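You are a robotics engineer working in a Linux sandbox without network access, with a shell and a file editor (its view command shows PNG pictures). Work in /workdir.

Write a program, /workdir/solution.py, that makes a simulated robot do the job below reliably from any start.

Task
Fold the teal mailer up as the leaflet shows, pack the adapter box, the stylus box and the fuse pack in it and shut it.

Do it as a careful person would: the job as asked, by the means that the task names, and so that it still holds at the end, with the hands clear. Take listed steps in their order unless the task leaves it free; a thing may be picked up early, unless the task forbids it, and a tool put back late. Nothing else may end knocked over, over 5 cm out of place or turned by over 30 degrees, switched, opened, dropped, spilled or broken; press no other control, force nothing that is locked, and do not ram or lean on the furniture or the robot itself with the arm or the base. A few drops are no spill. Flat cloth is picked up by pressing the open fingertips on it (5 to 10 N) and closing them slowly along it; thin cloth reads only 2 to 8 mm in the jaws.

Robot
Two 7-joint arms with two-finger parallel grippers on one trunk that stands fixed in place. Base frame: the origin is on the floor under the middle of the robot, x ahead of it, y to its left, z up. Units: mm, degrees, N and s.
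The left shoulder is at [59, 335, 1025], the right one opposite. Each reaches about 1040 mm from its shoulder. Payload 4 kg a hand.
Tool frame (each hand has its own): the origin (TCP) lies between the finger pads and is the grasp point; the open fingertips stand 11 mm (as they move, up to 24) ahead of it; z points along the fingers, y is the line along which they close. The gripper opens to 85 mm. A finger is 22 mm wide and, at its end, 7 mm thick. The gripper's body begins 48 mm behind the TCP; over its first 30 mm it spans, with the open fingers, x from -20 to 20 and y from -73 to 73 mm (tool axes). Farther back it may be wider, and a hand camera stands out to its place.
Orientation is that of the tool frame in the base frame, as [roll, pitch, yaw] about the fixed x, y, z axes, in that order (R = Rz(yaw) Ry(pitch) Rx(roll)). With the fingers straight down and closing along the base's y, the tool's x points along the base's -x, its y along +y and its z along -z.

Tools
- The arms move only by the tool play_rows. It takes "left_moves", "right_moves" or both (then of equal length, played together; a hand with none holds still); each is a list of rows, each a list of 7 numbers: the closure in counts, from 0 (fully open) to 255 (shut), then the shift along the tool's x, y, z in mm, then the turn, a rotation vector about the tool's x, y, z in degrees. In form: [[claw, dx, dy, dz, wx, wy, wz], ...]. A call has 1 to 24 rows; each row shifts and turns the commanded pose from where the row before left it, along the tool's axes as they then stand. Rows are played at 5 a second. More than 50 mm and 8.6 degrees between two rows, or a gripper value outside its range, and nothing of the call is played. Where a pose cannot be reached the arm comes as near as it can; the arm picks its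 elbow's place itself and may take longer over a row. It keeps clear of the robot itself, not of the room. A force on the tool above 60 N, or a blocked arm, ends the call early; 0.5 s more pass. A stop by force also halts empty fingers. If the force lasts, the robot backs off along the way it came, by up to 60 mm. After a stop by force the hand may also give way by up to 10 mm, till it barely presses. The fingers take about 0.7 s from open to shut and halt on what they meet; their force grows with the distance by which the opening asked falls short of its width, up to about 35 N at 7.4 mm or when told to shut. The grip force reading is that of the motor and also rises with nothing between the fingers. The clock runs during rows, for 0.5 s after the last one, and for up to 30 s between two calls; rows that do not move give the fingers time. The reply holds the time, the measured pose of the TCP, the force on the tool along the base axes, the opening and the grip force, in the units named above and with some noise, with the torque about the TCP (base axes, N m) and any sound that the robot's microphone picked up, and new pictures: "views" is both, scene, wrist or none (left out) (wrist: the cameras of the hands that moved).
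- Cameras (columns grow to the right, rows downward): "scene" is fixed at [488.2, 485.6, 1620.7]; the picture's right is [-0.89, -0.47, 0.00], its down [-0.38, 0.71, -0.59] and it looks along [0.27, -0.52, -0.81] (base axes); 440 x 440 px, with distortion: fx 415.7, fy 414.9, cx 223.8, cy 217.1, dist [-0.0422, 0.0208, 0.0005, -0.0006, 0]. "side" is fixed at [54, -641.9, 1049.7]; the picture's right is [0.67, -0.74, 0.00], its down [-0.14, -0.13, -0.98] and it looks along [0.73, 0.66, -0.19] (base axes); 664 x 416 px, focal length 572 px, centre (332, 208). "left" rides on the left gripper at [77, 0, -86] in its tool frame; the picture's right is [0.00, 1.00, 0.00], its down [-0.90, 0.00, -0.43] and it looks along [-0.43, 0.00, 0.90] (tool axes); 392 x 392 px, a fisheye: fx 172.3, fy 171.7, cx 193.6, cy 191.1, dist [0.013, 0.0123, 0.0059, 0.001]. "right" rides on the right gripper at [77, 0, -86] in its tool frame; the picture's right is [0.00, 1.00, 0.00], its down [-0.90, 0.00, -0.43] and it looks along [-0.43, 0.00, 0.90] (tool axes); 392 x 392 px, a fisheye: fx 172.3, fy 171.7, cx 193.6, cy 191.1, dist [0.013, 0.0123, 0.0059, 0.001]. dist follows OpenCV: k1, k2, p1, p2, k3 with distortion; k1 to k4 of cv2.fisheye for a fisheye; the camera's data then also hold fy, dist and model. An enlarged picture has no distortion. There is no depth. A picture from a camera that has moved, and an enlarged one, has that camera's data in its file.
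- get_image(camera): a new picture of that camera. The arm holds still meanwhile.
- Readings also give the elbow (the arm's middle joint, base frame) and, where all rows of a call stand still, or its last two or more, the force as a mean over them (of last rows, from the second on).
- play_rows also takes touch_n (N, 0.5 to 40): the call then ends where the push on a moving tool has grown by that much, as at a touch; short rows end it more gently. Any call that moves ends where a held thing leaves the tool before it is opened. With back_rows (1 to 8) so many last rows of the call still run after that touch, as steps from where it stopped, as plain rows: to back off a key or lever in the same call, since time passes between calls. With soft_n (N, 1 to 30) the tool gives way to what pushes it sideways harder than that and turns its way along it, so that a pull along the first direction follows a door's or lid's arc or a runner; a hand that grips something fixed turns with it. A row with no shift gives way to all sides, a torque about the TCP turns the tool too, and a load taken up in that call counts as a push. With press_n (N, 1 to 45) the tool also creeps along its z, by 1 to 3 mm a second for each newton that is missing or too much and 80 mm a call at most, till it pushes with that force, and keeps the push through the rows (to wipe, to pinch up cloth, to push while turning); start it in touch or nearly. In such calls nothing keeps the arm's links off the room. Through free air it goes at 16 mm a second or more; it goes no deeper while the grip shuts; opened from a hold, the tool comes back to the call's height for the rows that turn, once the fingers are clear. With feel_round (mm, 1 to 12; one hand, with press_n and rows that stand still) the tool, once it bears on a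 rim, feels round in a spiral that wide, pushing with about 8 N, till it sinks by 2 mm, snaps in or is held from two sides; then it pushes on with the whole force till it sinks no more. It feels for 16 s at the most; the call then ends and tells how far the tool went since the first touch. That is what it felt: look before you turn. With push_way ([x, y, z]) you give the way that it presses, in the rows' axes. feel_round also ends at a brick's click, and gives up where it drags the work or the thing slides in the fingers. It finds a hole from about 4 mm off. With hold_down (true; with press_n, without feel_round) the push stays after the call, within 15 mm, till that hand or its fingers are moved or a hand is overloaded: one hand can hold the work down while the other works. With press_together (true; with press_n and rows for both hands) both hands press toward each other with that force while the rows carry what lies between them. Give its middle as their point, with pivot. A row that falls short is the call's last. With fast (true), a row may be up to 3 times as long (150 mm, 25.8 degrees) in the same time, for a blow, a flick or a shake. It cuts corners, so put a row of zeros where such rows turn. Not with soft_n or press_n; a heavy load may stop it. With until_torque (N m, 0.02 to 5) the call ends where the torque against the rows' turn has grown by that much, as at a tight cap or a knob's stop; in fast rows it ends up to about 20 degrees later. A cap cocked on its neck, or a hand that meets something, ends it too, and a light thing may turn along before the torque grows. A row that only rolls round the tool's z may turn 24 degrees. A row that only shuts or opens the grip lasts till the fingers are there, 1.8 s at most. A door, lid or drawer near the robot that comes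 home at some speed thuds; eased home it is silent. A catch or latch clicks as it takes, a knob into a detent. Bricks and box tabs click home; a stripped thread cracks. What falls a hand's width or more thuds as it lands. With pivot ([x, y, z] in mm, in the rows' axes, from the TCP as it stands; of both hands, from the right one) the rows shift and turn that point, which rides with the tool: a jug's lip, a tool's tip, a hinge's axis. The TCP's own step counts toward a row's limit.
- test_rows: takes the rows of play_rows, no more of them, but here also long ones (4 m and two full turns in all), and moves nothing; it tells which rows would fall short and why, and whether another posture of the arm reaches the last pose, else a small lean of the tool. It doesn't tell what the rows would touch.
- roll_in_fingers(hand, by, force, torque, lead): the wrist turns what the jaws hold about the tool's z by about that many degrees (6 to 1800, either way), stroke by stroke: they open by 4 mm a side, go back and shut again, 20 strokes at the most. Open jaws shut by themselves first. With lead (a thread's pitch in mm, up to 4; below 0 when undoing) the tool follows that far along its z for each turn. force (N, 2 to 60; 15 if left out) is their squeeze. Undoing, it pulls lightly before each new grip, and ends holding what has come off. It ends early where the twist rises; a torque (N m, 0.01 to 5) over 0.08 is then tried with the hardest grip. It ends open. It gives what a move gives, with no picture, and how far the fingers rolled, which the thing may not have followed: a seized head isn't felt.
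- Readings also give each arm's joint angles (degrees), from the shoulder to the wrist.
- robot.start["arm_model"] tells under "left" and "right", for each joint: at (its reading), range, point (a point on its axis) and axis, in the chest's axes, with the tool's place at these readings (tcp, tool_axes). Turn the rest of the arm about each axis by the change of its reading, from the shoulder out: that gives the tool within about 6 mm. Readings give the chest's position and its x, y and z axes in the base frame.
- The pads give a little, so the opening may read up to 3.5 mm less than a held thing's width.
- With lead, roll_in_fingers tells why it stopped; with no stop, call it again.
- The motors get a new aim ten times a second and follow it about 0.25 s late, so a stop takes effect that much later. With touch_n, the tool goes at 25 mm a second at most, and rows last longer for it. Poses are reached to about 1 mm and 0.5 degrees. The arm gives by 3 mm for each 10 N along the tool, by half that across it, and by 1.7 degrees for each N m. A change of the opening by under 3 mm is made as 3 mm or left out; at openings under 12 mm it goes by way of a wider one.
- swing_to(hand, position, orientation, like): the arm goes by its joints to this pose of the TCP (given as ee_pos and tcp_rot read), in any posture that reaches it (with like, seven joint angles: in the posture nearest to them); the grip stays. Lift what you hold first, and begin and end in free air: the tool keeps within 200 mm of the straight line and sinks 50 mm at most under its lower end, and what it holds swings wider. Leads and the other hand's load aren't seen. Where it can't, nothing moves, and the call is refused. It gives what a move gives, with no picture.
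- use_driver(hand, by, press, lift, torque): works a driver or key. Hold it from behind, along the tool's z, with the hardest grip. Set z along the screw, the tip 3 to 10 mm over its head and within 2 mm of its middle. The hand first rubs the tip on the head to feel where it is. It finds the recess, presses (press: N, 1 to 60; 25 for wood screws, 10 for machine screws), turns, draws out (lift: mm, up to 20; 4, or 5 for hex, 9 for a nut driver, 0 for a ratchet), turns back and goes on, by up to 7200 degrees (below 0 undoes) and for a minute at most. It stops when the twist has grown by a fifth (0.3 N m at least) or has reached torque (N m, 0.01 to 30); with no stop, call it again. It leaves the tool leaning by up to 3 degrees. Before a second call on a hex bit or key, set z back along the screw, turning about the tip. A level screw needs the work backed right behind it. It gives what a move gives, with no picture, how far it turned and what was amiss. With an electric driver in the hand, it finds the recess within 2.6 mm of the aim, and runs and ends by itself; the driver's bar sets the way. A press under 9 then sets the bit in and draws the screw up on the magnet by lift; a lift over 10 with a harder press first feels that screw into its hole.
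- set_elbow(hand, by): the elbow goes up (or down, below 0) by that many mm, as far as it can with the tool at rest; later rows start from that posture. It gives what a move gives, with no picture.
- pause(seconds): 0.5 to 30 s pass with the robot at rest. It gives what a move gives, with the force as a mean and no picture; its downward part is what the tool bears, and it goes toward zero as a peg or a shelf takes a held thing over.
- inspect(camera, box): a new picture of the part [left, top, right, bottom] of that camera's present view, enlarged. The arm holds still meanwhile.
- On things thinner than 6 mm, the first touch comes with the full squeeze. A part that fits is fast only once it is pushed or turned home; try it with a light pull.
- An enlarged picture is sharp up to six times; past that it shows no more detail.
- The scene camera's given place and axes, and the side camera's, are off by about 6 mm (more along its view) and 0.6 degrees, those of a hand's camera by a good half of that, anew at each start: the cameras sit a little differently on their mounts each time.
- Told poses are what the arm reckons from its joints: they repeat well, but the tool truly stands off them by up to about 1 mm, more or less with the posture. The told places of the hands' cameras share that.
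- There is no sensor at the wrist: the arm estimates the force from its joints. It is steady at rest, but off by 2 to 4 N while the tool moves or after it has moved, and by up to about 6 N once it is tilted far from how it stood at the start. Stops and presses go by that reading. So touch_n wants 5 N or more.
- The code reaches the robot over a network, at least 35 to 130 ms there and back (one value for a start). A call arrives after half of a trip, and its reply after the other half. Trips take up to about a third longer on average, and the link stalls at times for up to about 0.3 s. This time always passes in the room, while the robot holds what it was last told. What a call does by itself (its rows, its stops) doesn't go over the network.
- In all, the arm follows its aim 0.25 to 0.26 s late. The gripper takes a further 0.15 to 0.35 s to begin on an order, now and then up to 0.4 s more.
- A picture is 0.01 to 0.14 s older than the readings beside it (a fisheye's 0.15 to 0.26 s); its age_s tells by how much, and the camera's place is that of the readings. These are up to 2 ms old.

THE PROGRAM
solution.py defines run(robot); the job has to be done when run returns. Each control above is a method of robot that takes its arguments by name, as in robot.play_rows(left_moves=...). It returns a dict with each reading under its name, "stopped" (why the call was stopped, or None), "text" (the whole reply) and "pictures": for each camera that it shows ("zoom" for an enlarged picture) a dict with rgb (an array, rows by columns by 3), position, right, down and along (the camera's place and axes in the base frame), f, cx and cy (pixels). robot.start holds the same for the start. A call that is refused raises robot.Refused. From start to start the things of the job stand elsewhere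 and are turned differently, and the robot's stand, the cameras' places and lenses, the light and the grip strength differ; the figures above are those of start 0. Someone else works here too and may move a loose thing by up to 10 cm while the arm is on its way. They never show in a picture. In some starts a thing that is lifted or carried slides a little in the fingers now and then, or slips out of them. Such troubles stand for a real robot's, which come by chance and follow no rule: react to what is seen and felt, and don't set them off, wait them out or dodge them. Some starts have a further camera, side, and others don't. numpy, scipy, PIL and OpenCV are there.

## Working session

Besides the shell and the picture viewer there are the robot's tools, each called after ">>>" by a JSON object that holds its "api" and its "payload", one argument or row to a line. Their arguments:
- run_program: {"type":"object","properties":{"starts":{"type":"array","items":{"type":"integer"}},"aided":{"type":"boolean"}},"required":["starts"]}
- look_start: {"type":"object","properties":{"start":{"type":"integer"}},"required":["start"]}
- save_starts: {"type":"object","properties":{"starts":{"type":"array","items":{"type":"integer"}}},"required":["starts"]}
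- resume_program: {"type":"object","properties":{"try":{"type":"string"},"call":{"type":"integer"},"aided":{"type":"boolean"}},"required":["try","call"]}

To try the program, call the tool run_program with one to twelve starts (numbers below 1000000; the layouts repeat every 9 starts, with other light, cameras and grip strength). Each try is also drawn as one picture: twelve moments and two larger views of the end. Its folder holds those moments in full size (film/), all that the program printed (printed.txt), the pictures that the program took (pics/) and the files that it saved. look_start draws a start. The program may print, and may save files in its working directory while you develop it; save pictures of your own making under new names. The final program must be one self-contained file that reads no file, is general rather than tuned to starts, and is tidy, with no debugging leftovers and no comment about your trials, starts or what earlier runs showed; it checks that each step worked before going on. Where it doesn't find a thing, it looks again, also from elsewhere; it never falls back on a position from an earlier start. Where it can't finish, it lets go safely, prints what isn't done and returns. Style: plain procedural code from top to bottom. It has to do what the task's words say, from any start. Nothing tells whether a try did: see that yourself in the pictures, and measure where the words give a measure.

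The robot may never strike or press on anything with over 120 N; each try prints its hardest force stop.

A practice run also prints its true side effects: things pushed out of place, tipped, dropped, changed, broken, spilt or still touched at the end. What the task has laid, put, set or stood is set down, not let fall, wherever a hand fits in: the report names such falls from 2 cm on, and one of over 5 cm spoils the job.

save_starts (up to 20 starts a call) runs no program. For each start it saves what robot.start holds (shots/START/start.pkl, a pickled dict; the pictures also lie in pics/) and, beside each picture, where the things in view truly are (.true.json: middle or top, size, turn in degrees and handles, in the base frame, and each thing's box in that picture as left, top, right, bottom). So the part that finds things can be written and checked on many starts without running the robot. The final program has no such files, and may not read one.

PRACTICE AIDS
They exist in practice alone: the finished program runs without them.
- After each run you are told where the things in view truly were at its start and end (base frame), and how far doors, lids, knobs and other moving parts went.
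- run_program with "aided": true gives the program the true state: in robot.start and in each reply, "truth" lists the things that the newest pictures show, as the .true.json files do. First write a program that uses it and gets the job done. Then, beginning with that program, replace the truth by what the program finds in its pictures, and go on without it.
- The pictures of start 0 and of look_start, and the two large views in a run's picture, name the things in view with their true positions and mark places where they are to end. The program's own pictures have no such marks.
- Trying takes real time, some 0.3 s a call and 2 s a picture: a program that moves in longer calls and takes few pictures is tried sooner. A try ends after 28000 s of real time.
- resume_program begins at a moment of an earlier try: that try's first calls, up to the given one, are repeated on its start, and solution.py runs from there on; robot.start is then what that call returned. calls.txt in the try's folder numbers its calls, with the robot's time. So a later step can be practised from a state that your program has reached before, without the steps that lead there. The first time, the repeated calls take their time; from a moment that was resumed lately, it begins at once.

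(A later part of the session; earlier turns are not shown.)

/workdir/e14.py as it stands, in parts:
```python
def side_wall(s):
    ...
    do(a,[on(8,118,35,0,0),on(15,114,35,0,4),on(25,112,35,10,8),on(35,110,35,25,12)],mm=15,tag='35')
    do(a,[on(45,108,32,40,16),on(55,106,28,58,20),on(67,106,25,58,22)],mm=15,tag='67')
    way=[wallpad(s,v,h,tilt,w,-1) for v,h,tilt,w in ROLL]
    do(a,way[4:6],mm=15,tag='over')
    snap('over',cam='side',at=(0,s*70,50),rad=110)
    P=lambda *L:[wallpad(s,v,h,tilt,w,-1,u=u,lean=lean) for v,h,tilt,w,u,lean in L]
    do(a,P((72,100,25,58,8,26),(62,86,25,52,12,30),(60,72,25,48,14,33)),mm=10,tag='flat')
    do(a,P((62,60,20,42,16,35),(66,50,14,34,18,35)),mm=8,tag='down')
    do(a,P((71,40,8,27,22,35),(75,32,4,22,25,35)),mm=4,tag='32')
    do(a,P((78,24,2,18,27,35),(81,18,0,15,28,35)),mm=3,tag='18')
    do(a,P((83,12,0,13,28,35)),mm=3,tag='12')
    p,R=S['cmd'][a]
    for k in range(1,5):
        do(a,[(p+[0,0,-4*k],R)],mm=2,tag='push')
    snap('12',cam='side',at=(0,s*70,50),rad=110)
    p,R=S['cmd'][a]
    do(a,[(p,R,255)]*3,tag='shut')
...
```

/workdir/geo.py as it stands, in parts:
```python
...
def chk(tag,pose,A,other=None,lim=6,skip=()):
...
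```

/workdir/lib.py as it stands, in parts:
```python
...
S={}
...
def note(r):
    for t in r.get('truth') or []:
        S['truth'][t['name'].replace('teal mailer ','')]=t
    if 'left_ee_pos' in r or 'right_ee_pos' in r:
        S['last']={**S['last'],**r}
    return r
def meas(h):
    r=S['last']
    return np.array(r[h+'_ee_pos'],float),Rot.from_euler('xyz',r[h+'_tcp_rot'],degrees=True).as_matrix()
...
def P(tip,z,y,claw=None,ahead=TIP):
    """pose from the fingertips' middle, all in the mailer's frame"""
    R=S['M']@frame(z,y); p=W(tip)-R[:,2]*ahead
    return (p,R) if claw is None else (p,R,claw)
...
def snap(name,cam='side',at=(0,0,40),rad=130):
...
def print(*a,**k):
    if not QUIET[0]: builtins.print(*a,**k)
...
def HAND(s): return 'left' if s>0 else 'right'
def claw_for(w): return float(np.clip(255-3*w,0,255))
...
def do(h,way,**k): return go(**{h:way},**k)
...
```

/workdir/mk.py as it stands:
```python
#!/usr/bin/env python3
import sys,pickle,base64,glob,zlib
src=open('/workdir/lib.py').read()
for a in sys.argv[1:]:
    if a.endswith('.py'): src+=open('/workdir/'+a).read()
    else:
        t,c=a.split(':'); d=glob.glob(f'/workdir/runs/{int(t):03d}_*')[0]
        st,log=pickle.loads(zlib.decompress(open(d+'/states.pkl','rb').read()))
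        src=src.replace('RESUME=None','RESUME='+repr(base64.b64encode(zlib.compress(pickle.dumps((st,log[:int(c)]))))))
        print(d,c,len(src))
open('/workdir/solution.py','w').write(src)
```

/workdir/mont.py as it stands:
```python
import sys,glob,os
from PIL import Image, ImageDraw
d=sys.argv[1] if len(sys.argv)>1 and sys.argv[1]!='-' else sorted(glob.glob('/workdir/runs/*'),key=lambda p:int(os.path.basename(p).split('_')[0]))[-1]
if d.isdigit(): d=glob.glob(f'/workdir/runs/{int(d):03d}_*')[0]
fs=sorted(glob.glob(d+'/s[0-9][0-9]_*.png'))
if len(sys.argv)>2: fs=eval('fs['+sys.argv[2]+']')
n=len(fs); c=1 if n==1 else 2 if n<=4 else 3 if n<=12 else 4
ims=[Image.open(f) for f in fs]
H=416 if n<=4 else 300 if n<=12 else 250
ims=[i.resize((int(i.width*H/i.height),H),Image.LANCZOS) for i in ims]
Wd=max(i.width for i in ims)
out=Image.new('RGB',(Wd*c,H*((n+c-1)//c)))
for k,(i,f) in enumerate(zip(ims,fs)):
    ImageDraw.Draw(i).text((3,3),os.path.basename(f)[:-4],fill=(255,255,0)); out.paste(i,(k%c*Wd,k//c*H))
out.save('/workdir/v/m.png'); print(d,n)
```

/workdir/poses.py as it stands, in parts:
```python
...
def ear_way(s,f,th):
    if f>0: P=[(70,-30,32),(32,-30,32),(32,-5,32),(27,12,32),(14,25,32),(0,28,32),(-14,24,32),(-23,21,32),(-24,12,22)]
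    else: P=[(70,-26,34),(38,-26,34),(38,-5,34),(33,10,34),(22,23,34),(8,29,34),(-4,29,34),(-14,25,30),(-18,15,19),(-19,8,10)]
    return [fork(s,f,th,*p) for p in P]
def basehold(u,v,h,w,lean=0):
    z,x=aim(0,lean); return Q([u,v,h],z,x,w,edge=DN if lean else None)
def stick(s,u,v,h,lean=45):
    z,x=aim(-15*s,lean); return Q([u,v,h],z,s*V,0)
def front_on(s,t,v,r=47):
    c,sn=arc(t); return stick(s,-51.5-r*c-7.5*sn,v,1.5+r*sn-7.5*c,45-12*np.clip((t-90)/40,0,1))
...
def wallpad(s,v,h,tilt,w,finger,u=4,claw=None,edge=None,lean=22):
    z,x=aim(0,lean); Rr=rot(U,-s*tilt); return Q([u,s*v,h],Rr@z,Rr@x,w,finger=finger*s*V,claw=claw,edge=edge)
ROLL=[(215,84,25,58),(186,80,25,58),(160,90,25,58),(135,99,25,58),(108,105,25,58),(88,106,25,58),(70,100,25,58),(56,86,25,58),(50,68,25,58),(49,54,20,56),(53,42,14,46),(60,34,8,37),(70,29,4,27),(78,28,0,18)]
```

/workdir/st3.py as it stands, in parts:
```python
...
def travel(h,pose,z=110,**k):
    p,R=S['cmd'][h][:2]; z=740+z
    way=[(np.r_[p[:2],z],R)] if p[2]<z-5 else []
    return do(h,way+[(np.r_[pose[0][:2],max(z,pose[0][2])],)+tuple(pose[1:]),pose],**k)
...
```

>>> {"api": "resume_program", "payload": {
  "try": "036_start4",
  "call": 94,
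  "aided": true
}}

```text
start 4: the program ran to its end; ended at 218 s after 16 calls; force stops 0; side effects: post box is still touched; post box right roll is still touched; post box right inner is still touched; picture: runs/039_start4/film.png
truly, at the start (base frame, mm): teal mailer middle [612.0, 42.0, 741.0], turned -80.0 degrees; adapter box middle [686.0, 264.0, 748.0], turned -105.0 degrees; teal mailer inside top [616.0, 43.0, 743.0], turned -80.0 degrees; stylus box middle [774.0, 272.0, 748.0], turned -94.0 degrees; fuse pack middle [736.0, -339.0, 748.0], turned -124.0 degrees; teal mailer right front ear middle [550.0, -82.0, 741.0], turned to -0.0 degrees (shut 90.0, open 0.0); teal mailer right wall top middle [639.0, -115.0, 741.0], turned to -0.0 degrees (shut 90.0, open 0.0); teal mailer left inner wall middle [579.0, 233.0, 741.0], turned to -0.0 degrees (shut 90.0, open 0.0); teal mailer right outer wall middle [633.0, -81.0, 741.0], turned to -0.0 degrees (shut 90.0, open 0.0); teal mailer left front ear middle [512.0, 139.0, 741.0], turned to -0.0 degrees (shut 90.0, open 0.0); teal mailer right inner wall middle [645.0, -149.0, 741.0], turned to -0.0 degrees (shut 90.0, open 0.0); teal mailer left wall top middle [585.0, 200.0, 741.0], turned to -0.0 degrees (shut 90.0, open 0.0); teal mailer left outer wall middle [591.0, 166.0, 741.0], turned to -0.0 degrees (shut 90.0, open 0.0); teal mailer front wall middle [530.0, 28.0, 741.0], turned to 0.0 degrees (shut 90.0, open 0.0); teal mailer right back ear middle [711.0, -55.0, 741.0], turned to 0.0 degrees (shut 90.0, open 0.0); teal mailer left back ear middle [673.0, 167.0, 741.0], turned to 0.0 degrees (shut 90.0, open 0.0)
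truly, at the end (base frame, mm): teal mailer middle [581.0, 48.0, 741.0], turned -89.0 degrees; adapter box middle [671.0, 221.0, 748.0], turned -121.0 degrees; teal mailer inside top [585.0, 48.0, 743.0], turned -89.0 degrees; stylus box middle [774.0, 272.0, 748.0], turned -94.0 degrees; fuse pack middle [736.0, -339.0, 748.0], turned -124.0 degrees; teal mailer right wall top middle [582.0, -51.0, 807.0], turned to 26.3 degrees (shut 90.0, open 0.0); teal mailer right inner wall middle [582.0, -20.0, 807.0], turned to 76.2 degrees (shut 90.0, open 0.0); teal mailer right front ear middle [541.0, -44.0, 778.0], turned to 86.8 degrees (shut 90.0, open 0.0); teal mailer left back ear middle [622.0, 142.0, 778.0], turned to 80.7 degrees (shut 90.0, open 0.0); teal mailer right outer wall middle [582.0, -49.0, 773.0], turned to 83.5 degrees (shut 90.0, open 0.0); teal mailer back wall middle [644.0, 49.0, 771.0], turned to 68.0 degrees (shut 90.0, open 0.0); teal mailer left front ear middle [539.0, 138.0, 778.0], turned to 88.1 degrees (shut 90.0, open 0.0); teal mailer front wall middle [518.0, 47.0, 771.0], turned to 69.5 degrees (shut 90.0, open 0.0); teal mailer left outer wall middle [580.0, 173.0, 742.0], turned to 0.2 degrees (shut 90.0, open 0.0); teal mailer right back ear middle [624.0, -43.0, 778.0], turned to 86.6 degrees (shut 90.0, open 0.0); teal mailer right lid wing middle [666.0, -54.0, 850.0], turned to 27.9 degrees (shut 90.0, open 0.0)
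truly, parts that move: teal mailer right front ear turns from 90 (shut) to 0 (open) degrees: -0 at the start, -0 to 97.2 on the way, 86.8 at the end; teal mailer right wall top turns from 90 (shut) to 0 (open) degrees: -0 at the start, -0 to 47.2 on the way, 26.3 at the end; teal mailer left inner wall turns from 90 (shut) to 0 (open) degrees: -0 at the start, -0 to -0 on the way, -0 at the end; teal mailer right outer wall turns from 90 (shut) to 0 (open) degrees: -0 at the start, -0 to 92.5 on the way, 83.5 at the end; teal mailer left front ear turns from 90 (shut) to 0 (open) degrees: -0 at the start, -0 to 88.1 on the way, 88.1 at the end; teal mailer right inner wall turns from 90 (shut) to 0 (open) degrees: -0 at the start, -0 to 124.1 on the way, 76.2 at the end; teal mailer left wall top turns from 90 (shut) to 0 (open) degrees: -0 at the start, -0 to -0 on the way, -0 at the end; teal mailer left outer wall turns from 90 (shut) to 0 (open) degrees: -0 at the start, -0 to 0.2 on the way, 0.2 at the end
  angles over {'back wall': 69, 'front wall': 72, 'left back ear': 81, 'left front ear': 88, 'left wall top': 1, 'lid': -1, 'right back ear': 84, 'right front ear': 87, 'right inner wall': 41, 'right lid wing': 28, 'right outer wall': 77, 'right wall top': 11} base [ 1. -0.  1.] -89.0 0
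#95 [flat] 202s r 2,-89,79 e 0,1,1 F 2,0,2 w49 | 92.5 16.0 77.5 71.8 68.2 97.2 96.0 | 2,0,1 y0 t0
#96 [down] 203s r 4,-86,64 e 0,1,0 F 0,1,2 w34 | 88.2 12.9 119.9 71.7 68.2 88.8 88.7 | 2,0,1 y0 t0
#97 [32] 205s r 11,-85,54 e 0,2,3 F -1,3,4 w24 | 90.4 31.9 124.1 71.5 68.2 89.9 90.0 | 2,0,1 y1 t0
#98 [18] 207s r 14,-86,46 e 0,3,8 F -3,2,11 w20 | 90.3 42.7 122.7 71.3 68.2 89.9 89.9 | 2,-1,1 y1 t0
#99 [12] 208s r 15,-87,42 e 1,2,10 F -2,1,12 w18 | 90.4 47.2 122.2 71.2 68.2 89.9 89.9 | 2,-1,1 y1 t0
#100 [push] 210s r 16,-85,37 e 2,4,9 F 1,3,11 w22 | 90.0 44.9 120.9 70.9 68.2 89.5 89.5 | 2,-1,1 y1 t0
#101 [push] 211s r 16,-85,37 e 2,4,13 F -1,4,19 w22 | 90.0 44.7 121.2 70.6 68.2 89.5 89.5 | 3,-1,1 y1 t0
#102 [push] 212s r 16,-86,37 e 2,4,17 F -2,3,27 w21 | 90.1 45.0 121.4 70.4 68.2 89.6 89.5 | 3,-1,1 y1 t0
#103 [push] 212s r 16,-86,37 e 2,4,21 F -3,4,32 w21 | 90.1 45.6 121.4 70.2 68.2 89.6 89.5 | 3,-1,1 y1 t0
  angles 12 {'back wall': 68, 'front wall': 70, 'left back ear': 81, 'left front ear': 88, 'left wall top': 1, 'lid': -1, 'right back ear': 90, 'right front ear': 90, 'right inner wall': 121, 'right lid wing': 28, 'right outer wall': 90, 'right wall top': 46} base [ 3.  -1.1  1. ] -89.0 0
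#105 [shut] 214s r 16,-86,37 e 2,4,21 F -2,4,32 w20 | 90.1 46.5 121.2 69.9 68.2 89.6 89.5 | 3,-1,1 y1 t0
  angles shut {'back wall': 68, 'front wall': 70, 'left back ear': 81, 'left front ear': 88, 'left wall top': 1, 'lid': -1, 'right back ear': 90, 'right front ear': 90, 'right inner wall': 121, 'right lid wing': 28, 'right outer wall': 90, 'right wall top': 46} base [ 3.  -1.1  1. ] -89.0 0
#108 [open] 216s r 17,-85,38 e 0,1,1 F 2,3,0 w29 | 90.0 42.6 119.3 69.5 68.1 89.5 89.5 | 3,-1,1 y1 t0
#109 [out] 218s r -25,-86,94 e 0,0,1 F 2,0,0 w29 | 83.4 26.1 76.2 69.5 68.0 86.8 86.5 | 3,-1,1 y1 t0
  angles end {'back wall': 68, 'front wall': 70, 'left back ear': 81, 'left front ear': 88, 'left wall top': 1, 'lid': -1, 'right back ear': 86, 'right front ear': 87, 'right inner wall': 76, 'right lid wing': 28, 'right outer wall': 84, 'right wall top': 26} base [ 3.  -1.1  1. ] -89.0 0
calls 110 real 57
```

```bash
cd /workdir; python3 mont.py
```

```text
/workdir/runs/039_start4 3
```

View /workdir/v/m.png

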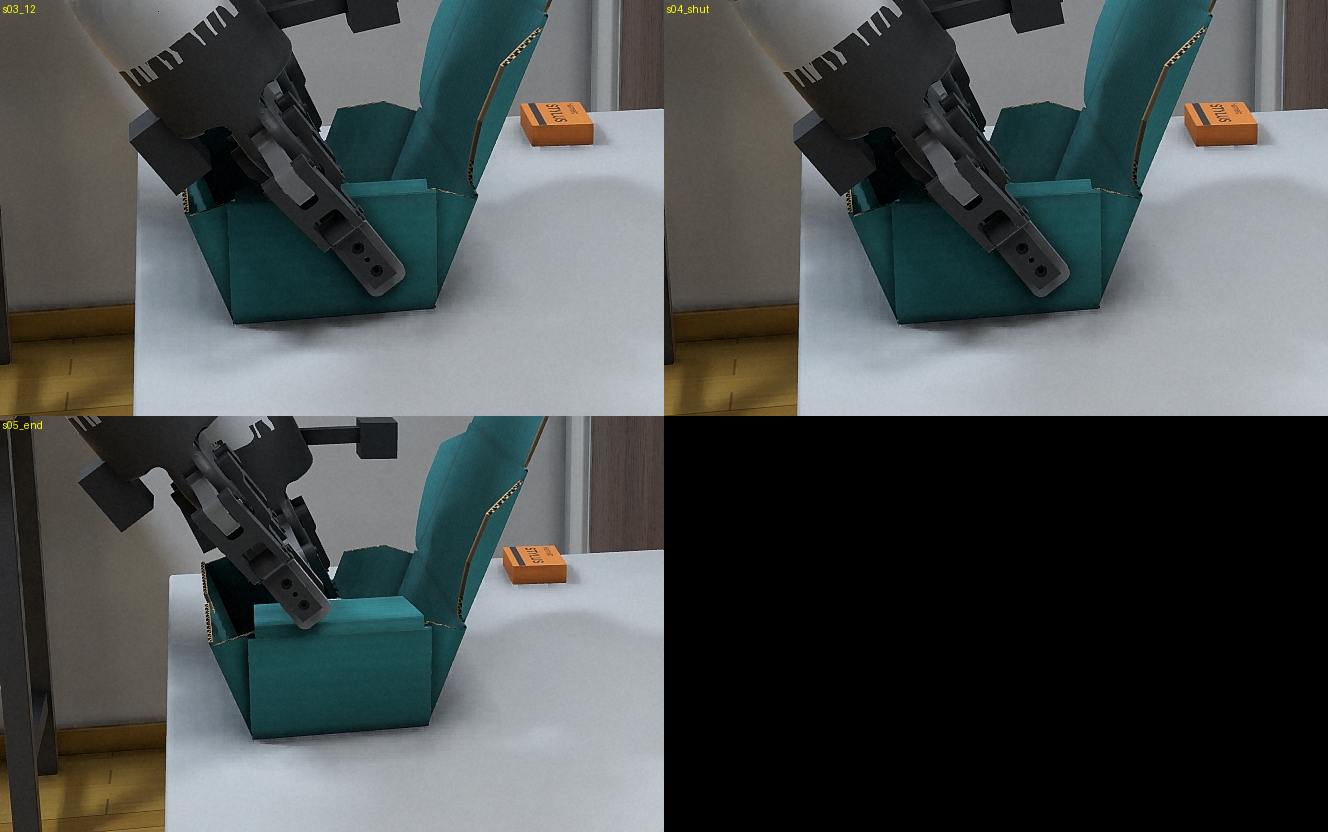

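```bash
cd /workdir; python3 - <<'EOF'
s=open('e14.py').read()
i=s.index("    do(a,P((71,40")
s=s[:i]+'''    do(a,P((67,40,8,31,22,35),(66,30,4,31,25,35),(65,20,0,31,28,35)),mm=4,tag='20')
    p,R=S['cmd'][a]
    for k in range(1,4):
        do(a,[(p+[0,0,-7*k],R)],mm=2,tag='push')
    p,R=S['cmd'][a]
    do(a,[(p,R,claw_for(40))]*3,tag='w40')
    snap('w40',cam='side',at=(0,s*70,50),rad=110)
    do(a,[(p+[0,0,10],R,claw_for(30))]*3,tag='w30')
    q=p+[0,0,10]+S['M']@V*s*5
    do(a,[(q,R,claw_for(20))]*3,tag='w20')
    q=q+S['M']@V*s*5
    do(a,[(q,R,255)]*4,tag='shut')
    snap('shut',cam='side',at=(0,s*70,50),rad=110)
    p,R=meas(a)
    do(a,[(p,R)])
    do(a,[(p,R,170)]*3,tag='open')
    do(a,[(p-R[:,2]*70,R)],tag='out')
    snap('end',cam='side',at=(0,-40,50),rad=130)
    raise SystemExit
'''
open('e14.py','w').write(s)
EOF
./mk.py poses.py st3.py e14.py 39:96
```

```text
/workdir/runs/039_start4 96 2301895
```

>>> {"api": "resume_program", "payload": {
  "try": "039_start4",
  "call": 96,
  "aided": true
}}

```text
start 4: the program ran to its end; ended at 222 s after 14 calls; force stops 0; side effects: post box is still touched; post box right roll is still touched; post box right inner is still touched; picture: runs/040_start4/film.png
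truly, at the start (base frame, mm): teal mailer middle [612.0, 42.0, 741.0], turned -80.0 degrees; adapter box middle [686.0, 264.0, 748.0], turned -105.0 degrees; teal mailer inside top [616.0, 43.0, 743.0], turned -80.0 degrees; stylus box middle [774.0, 272.0, 748.0], turned -94.0 degrees; fuse pack middle [736.0, -339.0, 748.0], turned -124.0 degrees; teal mailer right front ear middle [550.0, -82.0, 741.0], turned to -0.0 degrees (shut 90.0, open 0.0); teal mailer right wall top middle [639.0, -115.0, 741.0], turned to -0.0 degrees (shut 90.0, open 0.0); teal mailer left inner wall middle [579.0, 233.0, 741.0], turned to -0.0 degrees (shut 90.0, open 0.0); teal mailer right outer wall middle [633.0, -81.0, 741.0], turned to -0.0 degrees (shut 90.0, open 0.0); teal mailer left front ear middle [512.0, 139.0, 741.0], turned to -0.0 degrees (shut 90.0, open 0.0); teal mailer right inner wall middle [645.0, -149.0, 741.0], turned to -0.0 degrees (shut 90.0, open 0.0); teal mailer left wall top middle [585.0, 200.0, 741.0], turned to -0.0 degrees (shut 90.0, open 0.0); teal mailer left outer wall middle [591.0, 166.0, 741.0], turned to -0.0 degrees (shut 90.0, open 0.0); teal mailer front wall middle [530.0, 28.0, 741.0], turned to 0.0 degrees (shut 90.0, open 0.0); teal mailer right back ear middle [711.0, -55.0, 741.0], turned to 0.0 degrees (shut 90.0, open 0.0); teal mailer left back ear middle [673.0, 167.0, 741.0], turned to 0.0 degrees (shut 90.0, open 0.0)
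truly, at the end (base frame, mm): teal mailer middle [581.0, 48.0, 741.0], turned -90.0 degrees; adapter box middle [671.0, 221.0, 748.0], turned -121.0 degrees; teal mailer inside top [585.0, 48.0, 743.0], turned -90.0 degrees; stylus box middle [774.0, 272.0, 748.0], turned -94.0 degrees; fuse pack middle [736.0, -339.0, 748.0], turned -124.0 degrees; teal mailer right wall top middle [581.0, -48.0, 808.0], turned to 21.5 degrees (shut 90.0, open 0.0); teal mailer right inner wall middle [581.0, -16.0, 808.0], turned to 77.0 degrees (shut 90.0, open 0.0); teal mailer right front ear middle [541.0, -43.0, 777.0], turned to 88.1 degrees (shut 90.0, open 0.0); teal mailer left back ear middle [622.0, 142.0, 778.0], turned to 80.7 degrees (shut 90.0, open 0.0); teal mailer back wall middle [644.0, 48.0, 771.0], turned to 68.2 degrees (shut 90.0, open 0.0); teal mailer right outer wall middle [581.0, -47.0, 773.0], turned to 86.7 degrees (shut 90.0, open 0.0); teal mailer left front ear middle [540.0, 139.0, 777.0], turned to 88.1 degrees (shut 90.0, open 0.0); teal mailer front wall middle [519.0, 48.0, 771.0], turned to 70.3 degrees (shut 90.0, open 0.0); teal mailer left outer wall middle [580.0, 173.0, 742.0], turned to 0.2 degrees (shut 90.0, open 0.0); teal mailer right back ear middle [623.0, -43.0, 778.0], turned to 88.0 degrees (shut 90.0, open 0.0); teal mailer right lid wing middle [665.0, -54.0, 850.0], turned to 27.9 degrees (shut 90.0, open 0.0)
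truly, parts that move: teal mailer right front ear turns from 90 (shut) to 0 (open) degrees: -0 at the start, -0 to 97.2 on the way, 88.1 at the end; teal mailer right wall top turns from 90 (shut) to 0 (open) degrees: -0 at the start, -0 to 41.3 on the way, 21.5 at the end; teal mailer left inner wall turns from 90 (shut) to 0 (open) degrees: -0 at the start, -0 to -0 on the way, -0 at the end; teal mailer right outer wall turns from 90 (shut) to 0 (open) degrees: -0 at the start, -0 to 92.5 on the way, 86.7 at the end; teal mailer left front ear turns from 90 (shut) to 0 (open) degrees: -0 at the start, -0 to 88.1 on the way, 88.1 at the end; teal mailer right inner wall turns from 90 (shut) to 0 (open) degrees: -0 at the start, -0 to 126.3 on the way, 77 at the end; teal mailer left wall top turns from 90 (shut) to 0 (open) degrees: -0 at the start, -0 to -0 on the way, -0 at the end; teal mailer left outer wall turns from 90 (shut) to 0 (open) degrees: -0 at the start, -0 to 0.2 on the way, 0.2 at the end
#96 [down] 203s r 4,-86,64 e 0,1,0 F 0,1,2 w34 | 88.2 12.9 119.9 71.7 68.2 88.8 88.7 | 2,0,1 y0 t0
#97 [20] 206s r 14,-79,43 e 0,1,4 F 2,1,4 w32 | 90.4 26.2 126.3 71.5 68.2 90.0 90.1 | 2,0,1 y0 t0
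#98 [push] 207s r 15,-81,39 e 1,0,7 F 1,-2,6 w31 | 90.4 32.4 124.1 71.5 68.2 90.0 90.0 | 2,0,1 y0 t0
#99 [push] 209s r 16,-81,38 e 1,-1,12 F -2,-4,17 w32 | 90.2 33.5 122.9 71.3 68.2 89.7 89.8 | 2,0,1 y0 t0
#100 [push] 210s r 16,-81,37 e 1,-1,19 F -5,-5,31 w32 | 90.2 33.9 122.5 71.2 68.2 89.7 89.7 | 2,0,1 y0 t0
#101 [w40] 213s r 15,-81,38 e 1,0,19 F 2,-1,1 w40 | 90.4 30.0 120.9 71.1 68.2 90.8 90.2 | 2,-1,1 y0 t0
  angles w40 {'back wall': 68, 'front wall': 71, 'left back ear': 81, 'left front ear': 88, 'left wall top': 1, 'lid': -1, 'right back ear': 90, 'right front ear': 91, 'right inner wall': 121, 'right lid wing': 28, 'right outer wall': 90, 'right wall top': 30} base [ 2. -1.  1.] -90.0 0
#103 [w30] 214s r 16,-81,37 e 1,-1,9 F 1,-4,13 w32 | 90.2 33.1 123.1 71.0 68.2 89.8 89.8 | 2,-1,1 y0 t0
#104 [w20] 216s r 16,-83,37 e 1,3,8 F 9,5,16 w27 | 90.3 36.9 124.1 70.9 68.2 89.8 89.8 | 3,-1,1 y0 t0
#105 [shut] 217s r 16,-84,37 e 1,7,9 F 10,10,15 w25 | 90.2 40.1 123.0 70.7 68.2 89.7 89.6 | 3,-1,1 y0 t0
  angles shut {'back wall': 68, 'front wall': 71, 'left back ear': 81, 'left front ear': 88, 'left wall top': 1, 'lid': -1, 'right back ear': 90, 'right front ear': 90, 'right inner wall': 123, 'right lid wing': 28, 'right outer wall': 90, 'right wall top': 40} base [ 3.  -1.1  1. ] -90.0 0
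#108 [open] 220s r 15,-82,38 e -1,1,1 F 2,3,-2 w29 | 90.3 36.0 123.1 70.3 68.2 89.8 89.9 | 3,-1,1 y0 t0
#109 [out] 222s r -25,-83,95 e -1,2,1 F 1,0,0 w28 | 86.9 21.5 76.7 70.3 68.2 88.2 88.1 | 3,-1,1 y0 t0
  angles end {'back wall': 68, 'front wall': 70, 'left back ear': 81, 'left front ear': 88, 'left wall top': 1, 'lid': -1, 'right back ear': 88, 'right front ear': 88, 'right inner wall': 77, 'right lid wing': 28, 'right outer wall': 87, 'right wall top': 22} base [ 3.  -1.1  1. ] -90.0 0
calls 110 real 55
```

```bash
cd /workdir
grep -E "\[(90|138|165|rel|80|up)\]" runs/032_start4/printed.txt runs/033_start4/printed.txt | cut -c1-200; cat runs/033_start4/calls.txt | cut -c1-110 | sed -n 10,50p
```

```text
runs/032_start4/printed.txt:#7 [up] 18s l 49,183,136 e 0,-1,0 F 0,0,0 w0 r -12,-170,135 e 1,1,-1 F 0,0,0 w0 |  | -39,17,2 y0 t0
runs/032_start4/printed.txt:#14 [up] 34s r -123,-49,25 e 0,1,0 F 1,0,-4 w0 | 24.8 0.0 | 2,-1,1 y1 t0
runs/032_start4/printed.txt:#15 [90] 37s r -75,-48,67 e 0,1,1 F -1,0,-2 w0 | 83.1 0.0 | 4,-2,1 y1 t0
runs/032_start4/printed.txt:#16 [138] 38s r -35,-47,61 e 0,2,2 F -3,1,0 w0 | 125.7 0.0 | 5,-2,1 y1 t0
runs/032_start4/printed.txt:#17 [165] 40s r -23,-47,50 e -3,2,9 F -8,-1,13 w0 | 144.0 -18.0 | 5,-2,1 y1 t0
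runs/032_start4/printed.txt:#18 [rel] 43s r -96,-193,149 e 0,1,1 F 3,1,0 w0 | 73.1 -6.8 | 5,-2,1 y1 t0
runs/032_start4/printed.txt:#42 [80] 93s r 76,-77,56 e 1,-2,0 F 3,-1,2 w0 | 79.1 2.8 0.1 32.0 | 0,0,5 y0 t2
runs/032_start4/printed.txt:#43 [138] 95s r 35,-35,58 e 3,-2,1 F 4,-1,3 w0 | 130.7 1.2 0.1 28.2 | 0,0,2 y0 t0
runs/032_start4/printed.txt:#44 [165] 96s r 28,-35,51 e 7,-2,13 F 5,-4,16 w0 | 141.7 1.2 -7.4 28.2 | 0,0,1 y0 t0
runs/032_start4/printed.txt:#45 [rel] 100s r 110,-240,132 e 0,-1,0 F 0,0,2 w0 | 70.0 1.2 -0.8 28.2 | 0,0,2 y0 t0
runs/032_start4/printed.txt:#86 [90] 189s r -9,-53,121 e -1,0,0 F 1,-1,0 w85 | 0.2 -0.3 0.0 72.4 28.4 86.5 79.4 | 1,-1,2 y22 t0
runs/033_start4/printed.txt:#88 [90] 192s r -7,-60,122 e 1,-7,1 F 1,-8,2 w84 | 0.6 -0.1 0.0 71.8 69.3 86.7 79.5 | 1,0,1 y1 t0
10 23.7 s play_rows
11 25.8 s play_rows
12 30.9 s play_rows
13 32.7 s play_rows
14 34.3 s play_rows
15 36.6 s play_rows
16 38.4 s play_rows
17 39.8 s play_rows
18 43.2 s play_rows
19 44.1 s play_rows
20 49.0 s play_rows
21 52.4 s play_rows
22 53.4 s play_rows
23 54.3 s play_rows
24 55.9 s play_rows
25 58.1 s play_rows
26 59.4 s play_rows
27 61.0 s play_rows
28 63.6 s play_rows
29 64.4 s play_rows
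30 66.2 s play_rows
31 68.3 s play_rows
32 70.5 s play_rows
33 71.3 s play_rows
34 73.7 s play_rows
35 74.7 s play_rows
36 76.7 s play_rows
37 78.2 s play_rows
38 82.7 s play_rows
39 84.3 s play_rows
40 86.5 s play_rows
41 89.7 s play_rows
42 92.7 s play_rows
43 95.1 s play_rows
44 96.5 s play_rows
45 99.8 s play_rows
46 101.1 s play_rows
47 104.8 s play_rows
48 105.9 s play_rows
49 107.1 s play_rows
50 108.7 s play_rows
```

```bash
cd /workdir; cat > e15.py <<'EOF'
def front_wall(s,v):
    a=HAND(s); S['watch']=['front wall','left front ear','right front ear']
    travel(a,stick(s,-150,v,30),90)
    do(a,[stick(s,-145,v,-14),stick(s,-106,v,-26)],tag='under')
    do(a,[stick(s,-106,v,8)],mm=8,tag='up')
    do(a,[front_on(s,t,v) for t in range(26,91,8)],tag='90')
    do(a,[front_on(s,t,v) for t in range(98,139,8)],tag='138')
    do(a,[front_on(s,t,v) for t in (147,155,160,165)],tag='165')
    p,R,c=front_on(s,165,v)
    for k in range(1,6):
        do(a,[(p+[2.5*k,0,-6*k],R,c)],mm=3,tag='more')
    snap('more',cam='side',at=(-30,0,20),rad=110)
    do(a,[front_on(s,t,v) for t in range(158,69,-11)]+[stick(s,-100,v+20*s,90),stick(s,-80,190*s,130)],tag='rel')
    do(a,[S['cmd'][a]]*20,tag='wait')
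    raise SystemExit
EOF
./mk.py poses.py st3.py e15.py 33:17
```

```text
/workdir/runs/033_start4 17 2194662
```

>>> {"api": "resume_program", "payload": {
  "try": "033_start4",
  "call": 17,
  "aided": true
}}

```text
start 4: the program ran to its end; ended at 55 s after 8 calls; force stops 0; side effects: post box is still touched; picture: runs/041_start4/film.png
truly, at the start (base frame, mm): teal mailer middle [612.0, 42.0, 741.0], turned -80.0 degrees; adapter box middle [686.0, 264.0, 748.0], turned -105.0 degrees; teal mailer inside top [616.0, 43.0, 743.0], turned -80.0 degrees; stylus box middle [774.0, 272.0, 748.0], turned -94.0 degrees; fuse pack middle [736.0, -339.0, 748.0], turned -124.0 degrees; teal mailer right front ear middle [550.0, -82.0, 741.0], turned to -0.0 degrees (shut 90.0, open 0.0); teal mailer right wall top middle [639.0, -115.0, 741.0], turned to -0.0 degrees (shut 90.0, open 0.0); teal mailer left inner wall middle [579.0, 233.0, 741.0], turned to -0.0 degrees (shut 90.0, open 0.0); teal mailer right outer wall middle [633.0, -81.0, 741.0], turned to -0.0 degrees (shut 90.0, open 0.0); teal mailer left front ear middle [512.0, 139.0, 741.0], turned to -0.0 degrees (shut 90.0, open 0.0); teal mailer right inner wall middle [645.0, -149.0, 741.0], turned to -0.0 degrees (shut 90.0, open 0.0); teal mailer left wall top middle [585.0, 200.0, 741.0], turned to -0.0 degrees (shut 90.0, open 0.0); teal mailer left outer wall middle [591.0, 166.0, 741.0], turned to -0.0 degrees (shut 90.0, open 0.0); teal mailer front wall middle [530.0, 28.0, 741.0], turned to 0.0 degrees (shut 90.0, open 0.0); teal mailer right back ear middle [711.0, -55.0, 741.0], turned to 0.0 degrees (shut 90.0, open 0.0); teal mailer left back ear middle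 [673.0, 167.0, 741.0], turned to 0.0 degrees (shut 90.0, open 0.0)
truly, at the end (base frame, mm): teal mailer middle [577.0, 50.0, 741.0], turned -89.0 degrees; adapter box middle [686.0, 265.0, 748.0], turned -105.0 degrees; teal mailer inside top [581.0, 50.0, 743.0], turned -89.0 degrees; stylus box middle [774.0, 272.0, 748.0], turned -94.0 degrees; fuse pack middle [736.0, -339.0, 748.0], turned -124.0 degrees; teal mailer back wall middle [660.0, 52.0, 741.0], turned to 0.0 degrees (shut 90.0, open 0.0); teal mailer front wall middle [527.0, 49.0, 773.0], turned to 93.9 degrees (shut 90.0, open 0.0); teal mailer left back ear middle [656.0, 164.0, 742.0], turned to 0.1 degrees (shut 90.0, open 0.0); teal mailer left outer wall middle [574.0, 175.0, 742.0], turned to 0.1 degrees (shut 90.0, open 0.0); teal mailer left front ear middle [510.0, 156.0, 773.0], turned to -42.3 degrees (shut 90.0, open 0.0); teal mailer lid middle [741.0, 53.0, 742.0], turned to -0.0 degrees (shut 90.0, open 0.0); teal mailer right back ear middle [661.0, -61.0, 742.0], turned to 0.1 degrees (shut 90.0, open 0.0); teal mailer left wall top middle [574.0, 210.0, 742.0], turned to -0.0 degrees (shut 90.0, open 0.0); teal mailer right outer wall middle [579.0, -75.0, 742.0], turned to 0.2 degrees (shut 90.0, open 0.0); teal mailer right front ear middle [514.0, -58.0, 773.0], turned to -42.3 degrees (shut 90.0, open 0.0); teal mailer left lid wing middle [739.0, 158.0, 742.0], turned to 0.0 degrees (shut 90.0, open 0.0)
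truly, parts that move: teal mailer right front ear turns from 90 (shut) to 0 (open) degrees: -0 at the start, -78.8 to -0 on the way, -42.3 at the end; teal mailer right wall top turns from 90 (shut) to 0 (open) degrees: -0 at the start, -0 to -0 on the way, -0 at the end; teal mailer left inner wall turns from 90 (shut) to 0 (open) degrees: -0 at the start, -0 to -0 on the way, 0 at the end; teal mailer right outer wall turns from 90 (shut) to 0 (open) degrees: -0 at the start, -0 to 0.2 on the way, 0.2 at the end; teal mailer left front ear turns from 90 (shut) to 0 (open) degrees: -0 at the start, -78.8 to -0 on the way, -42.3 at the end; teal mailer right inner wall turns from 90 (shut) to 0 (open) degrees: -0 at the start, -0 to -0 on the way, 0 at the end; teal mailer left wall top turns from 90 (shut) to 0 (open) degrees: -0 at the start, -0 to -0 on the way, -0 at the end; teal mailer left outer wall turns from 90 (shut) to 0 (open) degrees: -0 at the start, -0 to 0.1 on the way, 0.1 at the end
#17 [165] 40s r -23,-47,50 e -3,2,9 F -8,-1,13 w0 | 144.0 -18.0 -18.0 | 5,-2,1 y1 t0
#18 [more] 41s r -21,-47,46 e -2,2,11 F -8,-2,15 w0 | 150.0 -37.4 -37.4 | 5,-2,1 y1 t0
#19 [more] 43s r -17,-46,39 e -1,2,10 F -7,-1,15 w0 | 159.8 -72.6 -72.6 | 5,-2,1 y1 t0
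#20 [more] 44s r -17,-46,38 e -3,2,15 F -12,-5,24 w0 | 161.4 -78.1 -78.1 | 5,-2,1 y1 t0
#21 [more] 45s r -16,-46,37 e -6,2,20 F -18,-8,35 w0 | 162.0 -78.8 -78.8 | 5,-2,1 y1 t0
#22 [more] 46s r -16,-46,37 e -8,2,26 F -24,-11,44 w0 | 162.3 -78.8 -78.8 | 5,-2,1 y1 t0
  angles more {'front wall': 162, 'left front ear': -79, 'right front ear': -79} base [ 5. -2.  1.] -89.0 0
LIMIT right [-14.2, 45.6, -69.3, 141.3, -57.7, -63.2, -48.3]
#24 [rel] 50s r -97,-194,148 e 0,1,1 F 3,0,-1 w0 | 93.9 -42.3 -42.3 | 6,-2,1 y1 t0
LIMIT right [-13.9, 45.6, -69.2, 141.3, -57.8, -63.3, -48.4]
#25 [wait] 55s r -97,-194,148 e 0,1,0 F 2,0,-1 w0 | 93.9 -42.3 -42.3 | 6,-2,1 y1 t0
calls 25 real 27
```

```bash
cd /workdir; cat > e15.py <<'EOF'
def front_wall(s,v):
    a=HAND(s); S['watch']=['front wall','left front ear','right front ear']
    travel(a,stick(s,-150,v,30),90)
    do(a,[stick(s,-145,v,-14),stick(s,-106,v,-26)],tag='under')
    do(a,[stick(s,-106,v,8)],mm=8,tag='up')
    do(a,[front_on(s,t,v) for t in range(26,91,8)],tag='90')
    do(a,[front_on(s,t,v) for t in range(98,139,8)],tag='138')
    for T in (0,2,4,8,16,30):
        do(a,[front_on(s,t,v) for t in (120,135,145,152)],tag='152',deg=8)
        if T: note(S['robot'].pause(seconds=T))
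        do(a,[front_on(s,t,v) for t in (135,110,90,70)],tag=f'rel {T}')
    raise SystemExit
EOF
./mk.py poses.py st3.py e15.py 33:16
```

```text
/workdir/runs/033_start4 16 2193416
```

>>> {"api": "resume_program", "payload": {
  "try": "033_start4",
  "call": 16,
  "aided": true
}}

```text
start 4: the program ran to its end; ended at 119 s after 17 calls; force stops 0; side effects: post box is still touched; picture: runs/042_start4/film.png
truly, at the start (base frame, mm): teal mailer middle [612.0, 42.0, 741.0], turned -80.0 degrees; adapter box middle [686.0, 264.0, 748.0], turned -105.0 degrees; teal mailer inside top [616.0, 43.0, 743.0], turned -80.0 degrees; stylus box middle [774.0, 272.0, 748.0], turned -94.0 degrees; fuse pack middle [736.0, -339.0, 748.0], turned -124.0 degrees; teal mailer right front ear middle [550.0, -82.0, 741.0], turned to -0.0 degrees (shut 90.0, open 0.0); teal mailer right wall top middle [639.0, -115.0, 741.0], turned to -0.0 degrees (shut 90.0, open 0.0); teal mailer left inner wall middle [579.0, 233.0, 741.0], turned to -0.0 degrees (shut 90.0, open 0.0); teal mailer right outer wall middle [633.0, -81.0, 741.0], turned to -0.0 degrees (shut 90.0, open 0.0); teal mailer left front ear middle [512.0, 139.0, 741.0], turned to -0.0 degrees (shut 90.0, open 0.0); teal mailer right inner wall middle [645.0, -149.0, 741.0], turned to -0.0 degrees (shut 90.0, open 0.0); teal mailer left wall top middle [585.0, 200.0, 741.0], turned to -0.0 degrees (shut 90.0, open 0.0); teal mailer left outer wall middle [591.0, 166.0, 741.0], turned to -0.0 degrees (shut 90.0, open 0.0); teal mailer front wall middle [530.0, 28.0, 741.0], turned to 0.0 degrees (shut 90.0, open 0.0); teal mailer right back ear middle [711.0, -55.0, 741.0], turned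 to 0.0 degrees (shut 90.0, open 0.0); teal mailer left back ear middle [673.0, 167.0, 741.0], turned to 0.0 degrees (shut 90.0, open 0.0)
truly, at the end (base frame, mm): teal mailer middle [578.0, 49.0, 741.0], turned -89.0 degrees; adapter box middle [686.0, 265.0, 748.0], turned -105.0 degrees; teal mailer inside top [582.0, 49.0, 743.0], turned -89.0 degrees; stylus box middle [774.0, 272.0, 748.0], turned -94.0 degrees; fuse pack middle [736.0, -339.0, 748.0], turned -124.0 degrees; teal mailer back wall middle [662.0, 51.0, 741.0], turned to 0.0 degrees (shut 90.0, open 0.0); teal mailer front wall middle [523.0, 48.0, 772.0], turned to 82.0 degrees (shut 90.0, open 0.0); teal mailer right front ear middle [525.0, -65.0, 771.0], turned to -1.0 degrees (shut 90.0, open 0.0); teal mailer left back ear middle [658.0, 163.0, 742.0], turned to 0.1 degrees (shut 90.0, open 0.0); teal mailer left outer wall middle [576.0, 174.0, 742.0], turned to 0.1 degrees (shut 90.0, open 0.0); teal mailer left front ear middle [520.0, 160.0, 771.0], turned to -1.0 degrees (shut 90.0, open 0.0); teal mailer lid middle [743.0, 52.0, 742.0], turned to -0.0 degrees (shut 90.0, open 0.0); teal mailer right outer wall middle [581.0, -76.0, 742.0], turned to 0.1 degrees (shut 90.0, open 0.0); teal mailer left wall top middle [575.0, 209.0, 742.0], turned to -0.0 degrees (shut 90.0, open 0.0); teal mailer right back ear middle [662.0, -62.0, 742.0], turned to 0.0 degrees (shut 90.0, open 0.0); teal mailer left lid wing middle [741.0, 157.0, 742.0], turned to 0.0 degrees (shut 90.0, open 0.0)
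truly, parts that move: teal mailer right front ear turns from 90 (shut) to 0 (open) degrees: -0 at the start, -6.4 to -0 on the way, -1 at the end; teal mailer right wall top turns from 90 (shut) to 0 (open) degrees: -0 at the start, -0 to -0 on the way, -0 at the end; teal mailer left inner wall turns from 90 (shut) to 0 (open) degrees: -0 at the start, -0 to -0 on the way, 0 at the end; teal mailer right outer wall turns from 90 (shut) to 0 (open) degrees: -0 at the start, -0 to 0.2 on the way, 0.1 at the end; teal mailer left front ear turns from 90 (shut) to 0 (open) degrees: -0 at the start, -6.4 to -0 on the way, -1 at the end; teal mailer right inner wall turns from 90 (shut) to 0 (open) degrees: -0 at the start, -0 to -0 on the way, 0 at the end; teal mailer left wall top turns from 90 (shut) to 0 (open) degrees: -0 at the start, -0 to -0 on the way, -0 at the end; teal mailer left outer wall turns from 90 (shut) to 0 (open) degrees: -0 at the start, -0 to 0.1 on the way, 0.1 at the end
#16 [138] 38s r -35,-47,61 e 0,2,2 F -3,1,0 w0 | 125.7 0.0 0.0 | 5,-2,1 y1 t0
#17 [152] 40s r -27,-47,55 e -1,1,4 F -2,0,6 w0 | 137.0 -3.7 -3.7 | 5,-2,1 y1 t0
#18 [rel 0] 42s r -91,-48,61 e 1,1,0 F 3,1,-1 w0 | 69.6 -0.9 -0.9 | 5,-2,1 y1 t0
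#19 [152] 43s r -28,-47,54 e -1,2,3 F -3,0,5 w0 | 137.3 -4.1 -4.1 | 5,-2,1 y1 t0
#21 [rel 2] 47s r -90,-49,61 e 1,0,0 F 2,0,-1 w0 | 78.1 -0.8 -0.8 | 5,-2,1 y1 t0
#22 [152] 49s r -27,-46,54 e -1,2,3 F -3,0,4 w0 | 136.9 -3.8 -3.8 | 5,-2,1 y1 t0
#24 [rel 4] 55s r -90,-49,61 e 2,1,0 F 3,0,-1 w0 | 81.0 -0.9 -0.9 | 5,-2,1 y1 t0
#25 [152] 56s r -27,-46,54 e 0,2,4 F -3,1,6 w0 | 137.1 -3.9 -3.9 | 5,-2,1 y1 t0
#27 [rel 8] 66s r -89,-49,61 e 2,0,1 F 3,0,0 w0 | 81.8 -0.9 -0.9 | 6,-2,1 y1 t0
#28 [152] 68s r -27,-47,54 e 0,2,3 F -3,0,5 w0 | 137.2 -3.9 -3.9 | 6,-2,1 y1 t0
#30 [rel 16] 86s r -90,-48,61 e 1,1,1 F 3,0,-1 w0 | 82.1 -0.8 -0.8 | 7,-3,1 y1 t0
#31 [152] 87s r -26,-47,54 e 0,2,3 F -2,1,3 w0 | 136.5 -3.2 -3.2 | 7,-3,1 y1 t0
#33 [rel 30] 119s r -91,-48,61 e 1,1,1 F 2,0,0 w0 | 82.1 -1.0 -1.0 | 7,-3,1 y1 t0
calls 33 real 154
```

```bash
cd /workdir
cat > t5.py <<'EOF'
exec(open('geo.py').read()); exec(open('poses.py').read())
s=-1
for th in (83,88):
  print('=====',th)
  A={'front':th,'back':th,'wingR':28}
  H=basehold(4,20,3,75,29)
  chk('hold',H,A,skip=('base',))
  for f in (1,-1):
    n='bearR' if f>0 else 'fearR'
    for i,p in enumerate(ear_way(s,f,85)): chk(f'ear {f} {i}',p,A,H,skip=(n,))
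    A[n]=86
  H=basehold(4,-15,3,65,29); chk('hold',H,A,skip=('base',))
  for f in (1,-1):
    n='bearL' if f>0 else 'fearL'
    for i,p in enumerate(ear_way(1,f,85)): chk(f'earL {f} {i}',p,A,H,skip=(n,))
    A[n]=86
  H=basehold(4,48,3,0,29); chk('hold',H,A,skip=('base',))
  for v,h,tilt,w in ROLL: chk(f'roll {v}',wallpad(s,v,h,tilt,w,-1,u=10,lean=29),A,H,skip=('outerR','innerR','topR'))
EOF
python3 t5.py
```

```text
===== 83
hold 
ear 1 0 low:block 15
ear 1 1 low:block 15
ear 1 2 low:block 17
ear 1 3 low:block 19
ear 1 4 low:block 20
ear 1 5 back:pad+ 5; low:block 20
ear 1 6 back:pad+ 2; low:block 20; HAND:fing- 32
ear 1 7 back:pad+ 2; low:block 20; HAND:fing- 27
ear 1 8 back:pad+ 0; low:block 20; HAND:fing- 33
ear -1 0 
ear -1 1 
ear -1 2 
ear -1 3 
ear -1 4 
ear -1 5 front:pad+ 2
ear -1 6 front:pad+ 2; HAND:pad- 30
ear -1 7 front:pad+ 2; HAND:pad- 22
ear -1 8 front:pad+ 1; HAND:fing- 19
ear -1 9 front:pad+ -1; HAND:fing- 21
hold 
earL 1 0 low:block 15
earL 1 1 low:block 15
earL 1 2 low:block 17
earL 1 3 low:block 19
earL 1 4 low:block 20
earL 1 5 back:pad- 5; low:block 20
earL 1 6 back:pad- 2; low:block 20; HAND:fing+ 32
earL 1 7 back:pad- 2; low:block 20; HAND:fing+ 27
earL 1 8 back:pad- 0; low:block 20; HAND:fing+ 33
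earL -1 0 
earL -1 1 
earL -1 2 
earL -1 3 
earL -1 4 
earL -1 5 front:pad- 2
earL -1 6 front:pad- 2; HAND:pad+ 30
earL -1 7 front:pad- 2; HAND:pad+ 22
earL -1 8 front:pad- 1; HAND:fing+ 19
earL -1 9 front:pad- -1; HAND:fing+ 21
hold fearL:olink- -0
roll 215 
roll 186 
roll 160 
roll 135 
roll 108 
roll 88 
roll 70 
roll 56 HAND:fing- 34
roll 50 HAND:joint- 29
roll 49 HAND:joint- 20
roll 53 bearR:pad+ 3; fearR:pad+ 5; HAND:olink- 17
roll 60 bearR:pad+ 2; fearR:pad+ 4; HAND:olink- 17
roll 70 bearR:pad+ 2; fearR:pad+ 3; HAND:olink- 19
roll 78 bearR:pad+ 1; fearR:pad+ 1; HAND:olink- 19
===== 88
hold 
ear 1 0 low:block 15
ear 1 1 low:block 15
ear 1 2 low:block 17
ear 1 3 low:block 19
ear 1 4 low:block 20
ear 1 5 low:block 20
ear 1 6 back:pad+ 4; low:block 20; HAND:fing- 32
ear 1 7 back:pad+ 5; low:block 20; HAND:fing- 27
ear 1 8 back:pad+ 3; wingR:cam2 6; low:block 20; HAND:fing- 33
ear -1 0 
ear -1 1 
ear -1 2 
ear -1 3 
ear -1 4 
ear -1 5 front:pad+ 5
ear -1 6 front:pad+ 5; HAND:pad- 30
ear -1 7 front:pad+ 4; HAND:pad- 22
ear -1 8 front:pad+ 3; HAND:fing- 19
ear -1 9 front:pad+ 1; HAND:fing- 21
hold 
earL 1 0 low:block 15
earL 1 1 low:block 15
earL 1 2 low:block 17
earL 1 3 low:block 19
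earL 1 4 low:block 20
earL 1 5 low:block 20
earL 1 6 back:pad- 4; low:block 20; HAND:fing+ 32
earL 1 7 back:pad- 5; low:block 20; HAND:fing+ 27
earL 1 8 back:pad- 3; low:block 20; HAND:fing+ 33
earL -1 0 
earL -1 1 
earL -1 2 
earL -1 3 
earL -1 4 
earL -1 5 front:pad- 5
earL -1 6 front:pad- 5; HAND:pad+ 30
earL -1 7 front:pad- 4; HAND:pad+ 22
earL -1 8 front:pad- 3; HAND:fing+ 19
earL -1 9 front:pad- 1; HAND:fing+ 21
hold fearL:olink- -1
roll 215 
roll 186 
roll 160 
roll 135 
roll 108 
roll 88 
roll 70 
roll 56 HAND:fing- 34
roll 50 HAND:joint- 29
roll 49 HAND:joint- 20
roll 53 bearR:pad+ 2; fearR:pad+ 4; HAND:olink- 17
roll 60 bearR:pad+ 2; fearR:pad+ 3; HAND:olink- 17
roll 70 bearR:pad+ 2; fearR:pad+ 3; HAND:olink- 19
roll 78 bearR:pad+ 1; fearR:pad+ 1; HAND:olink- 19
```

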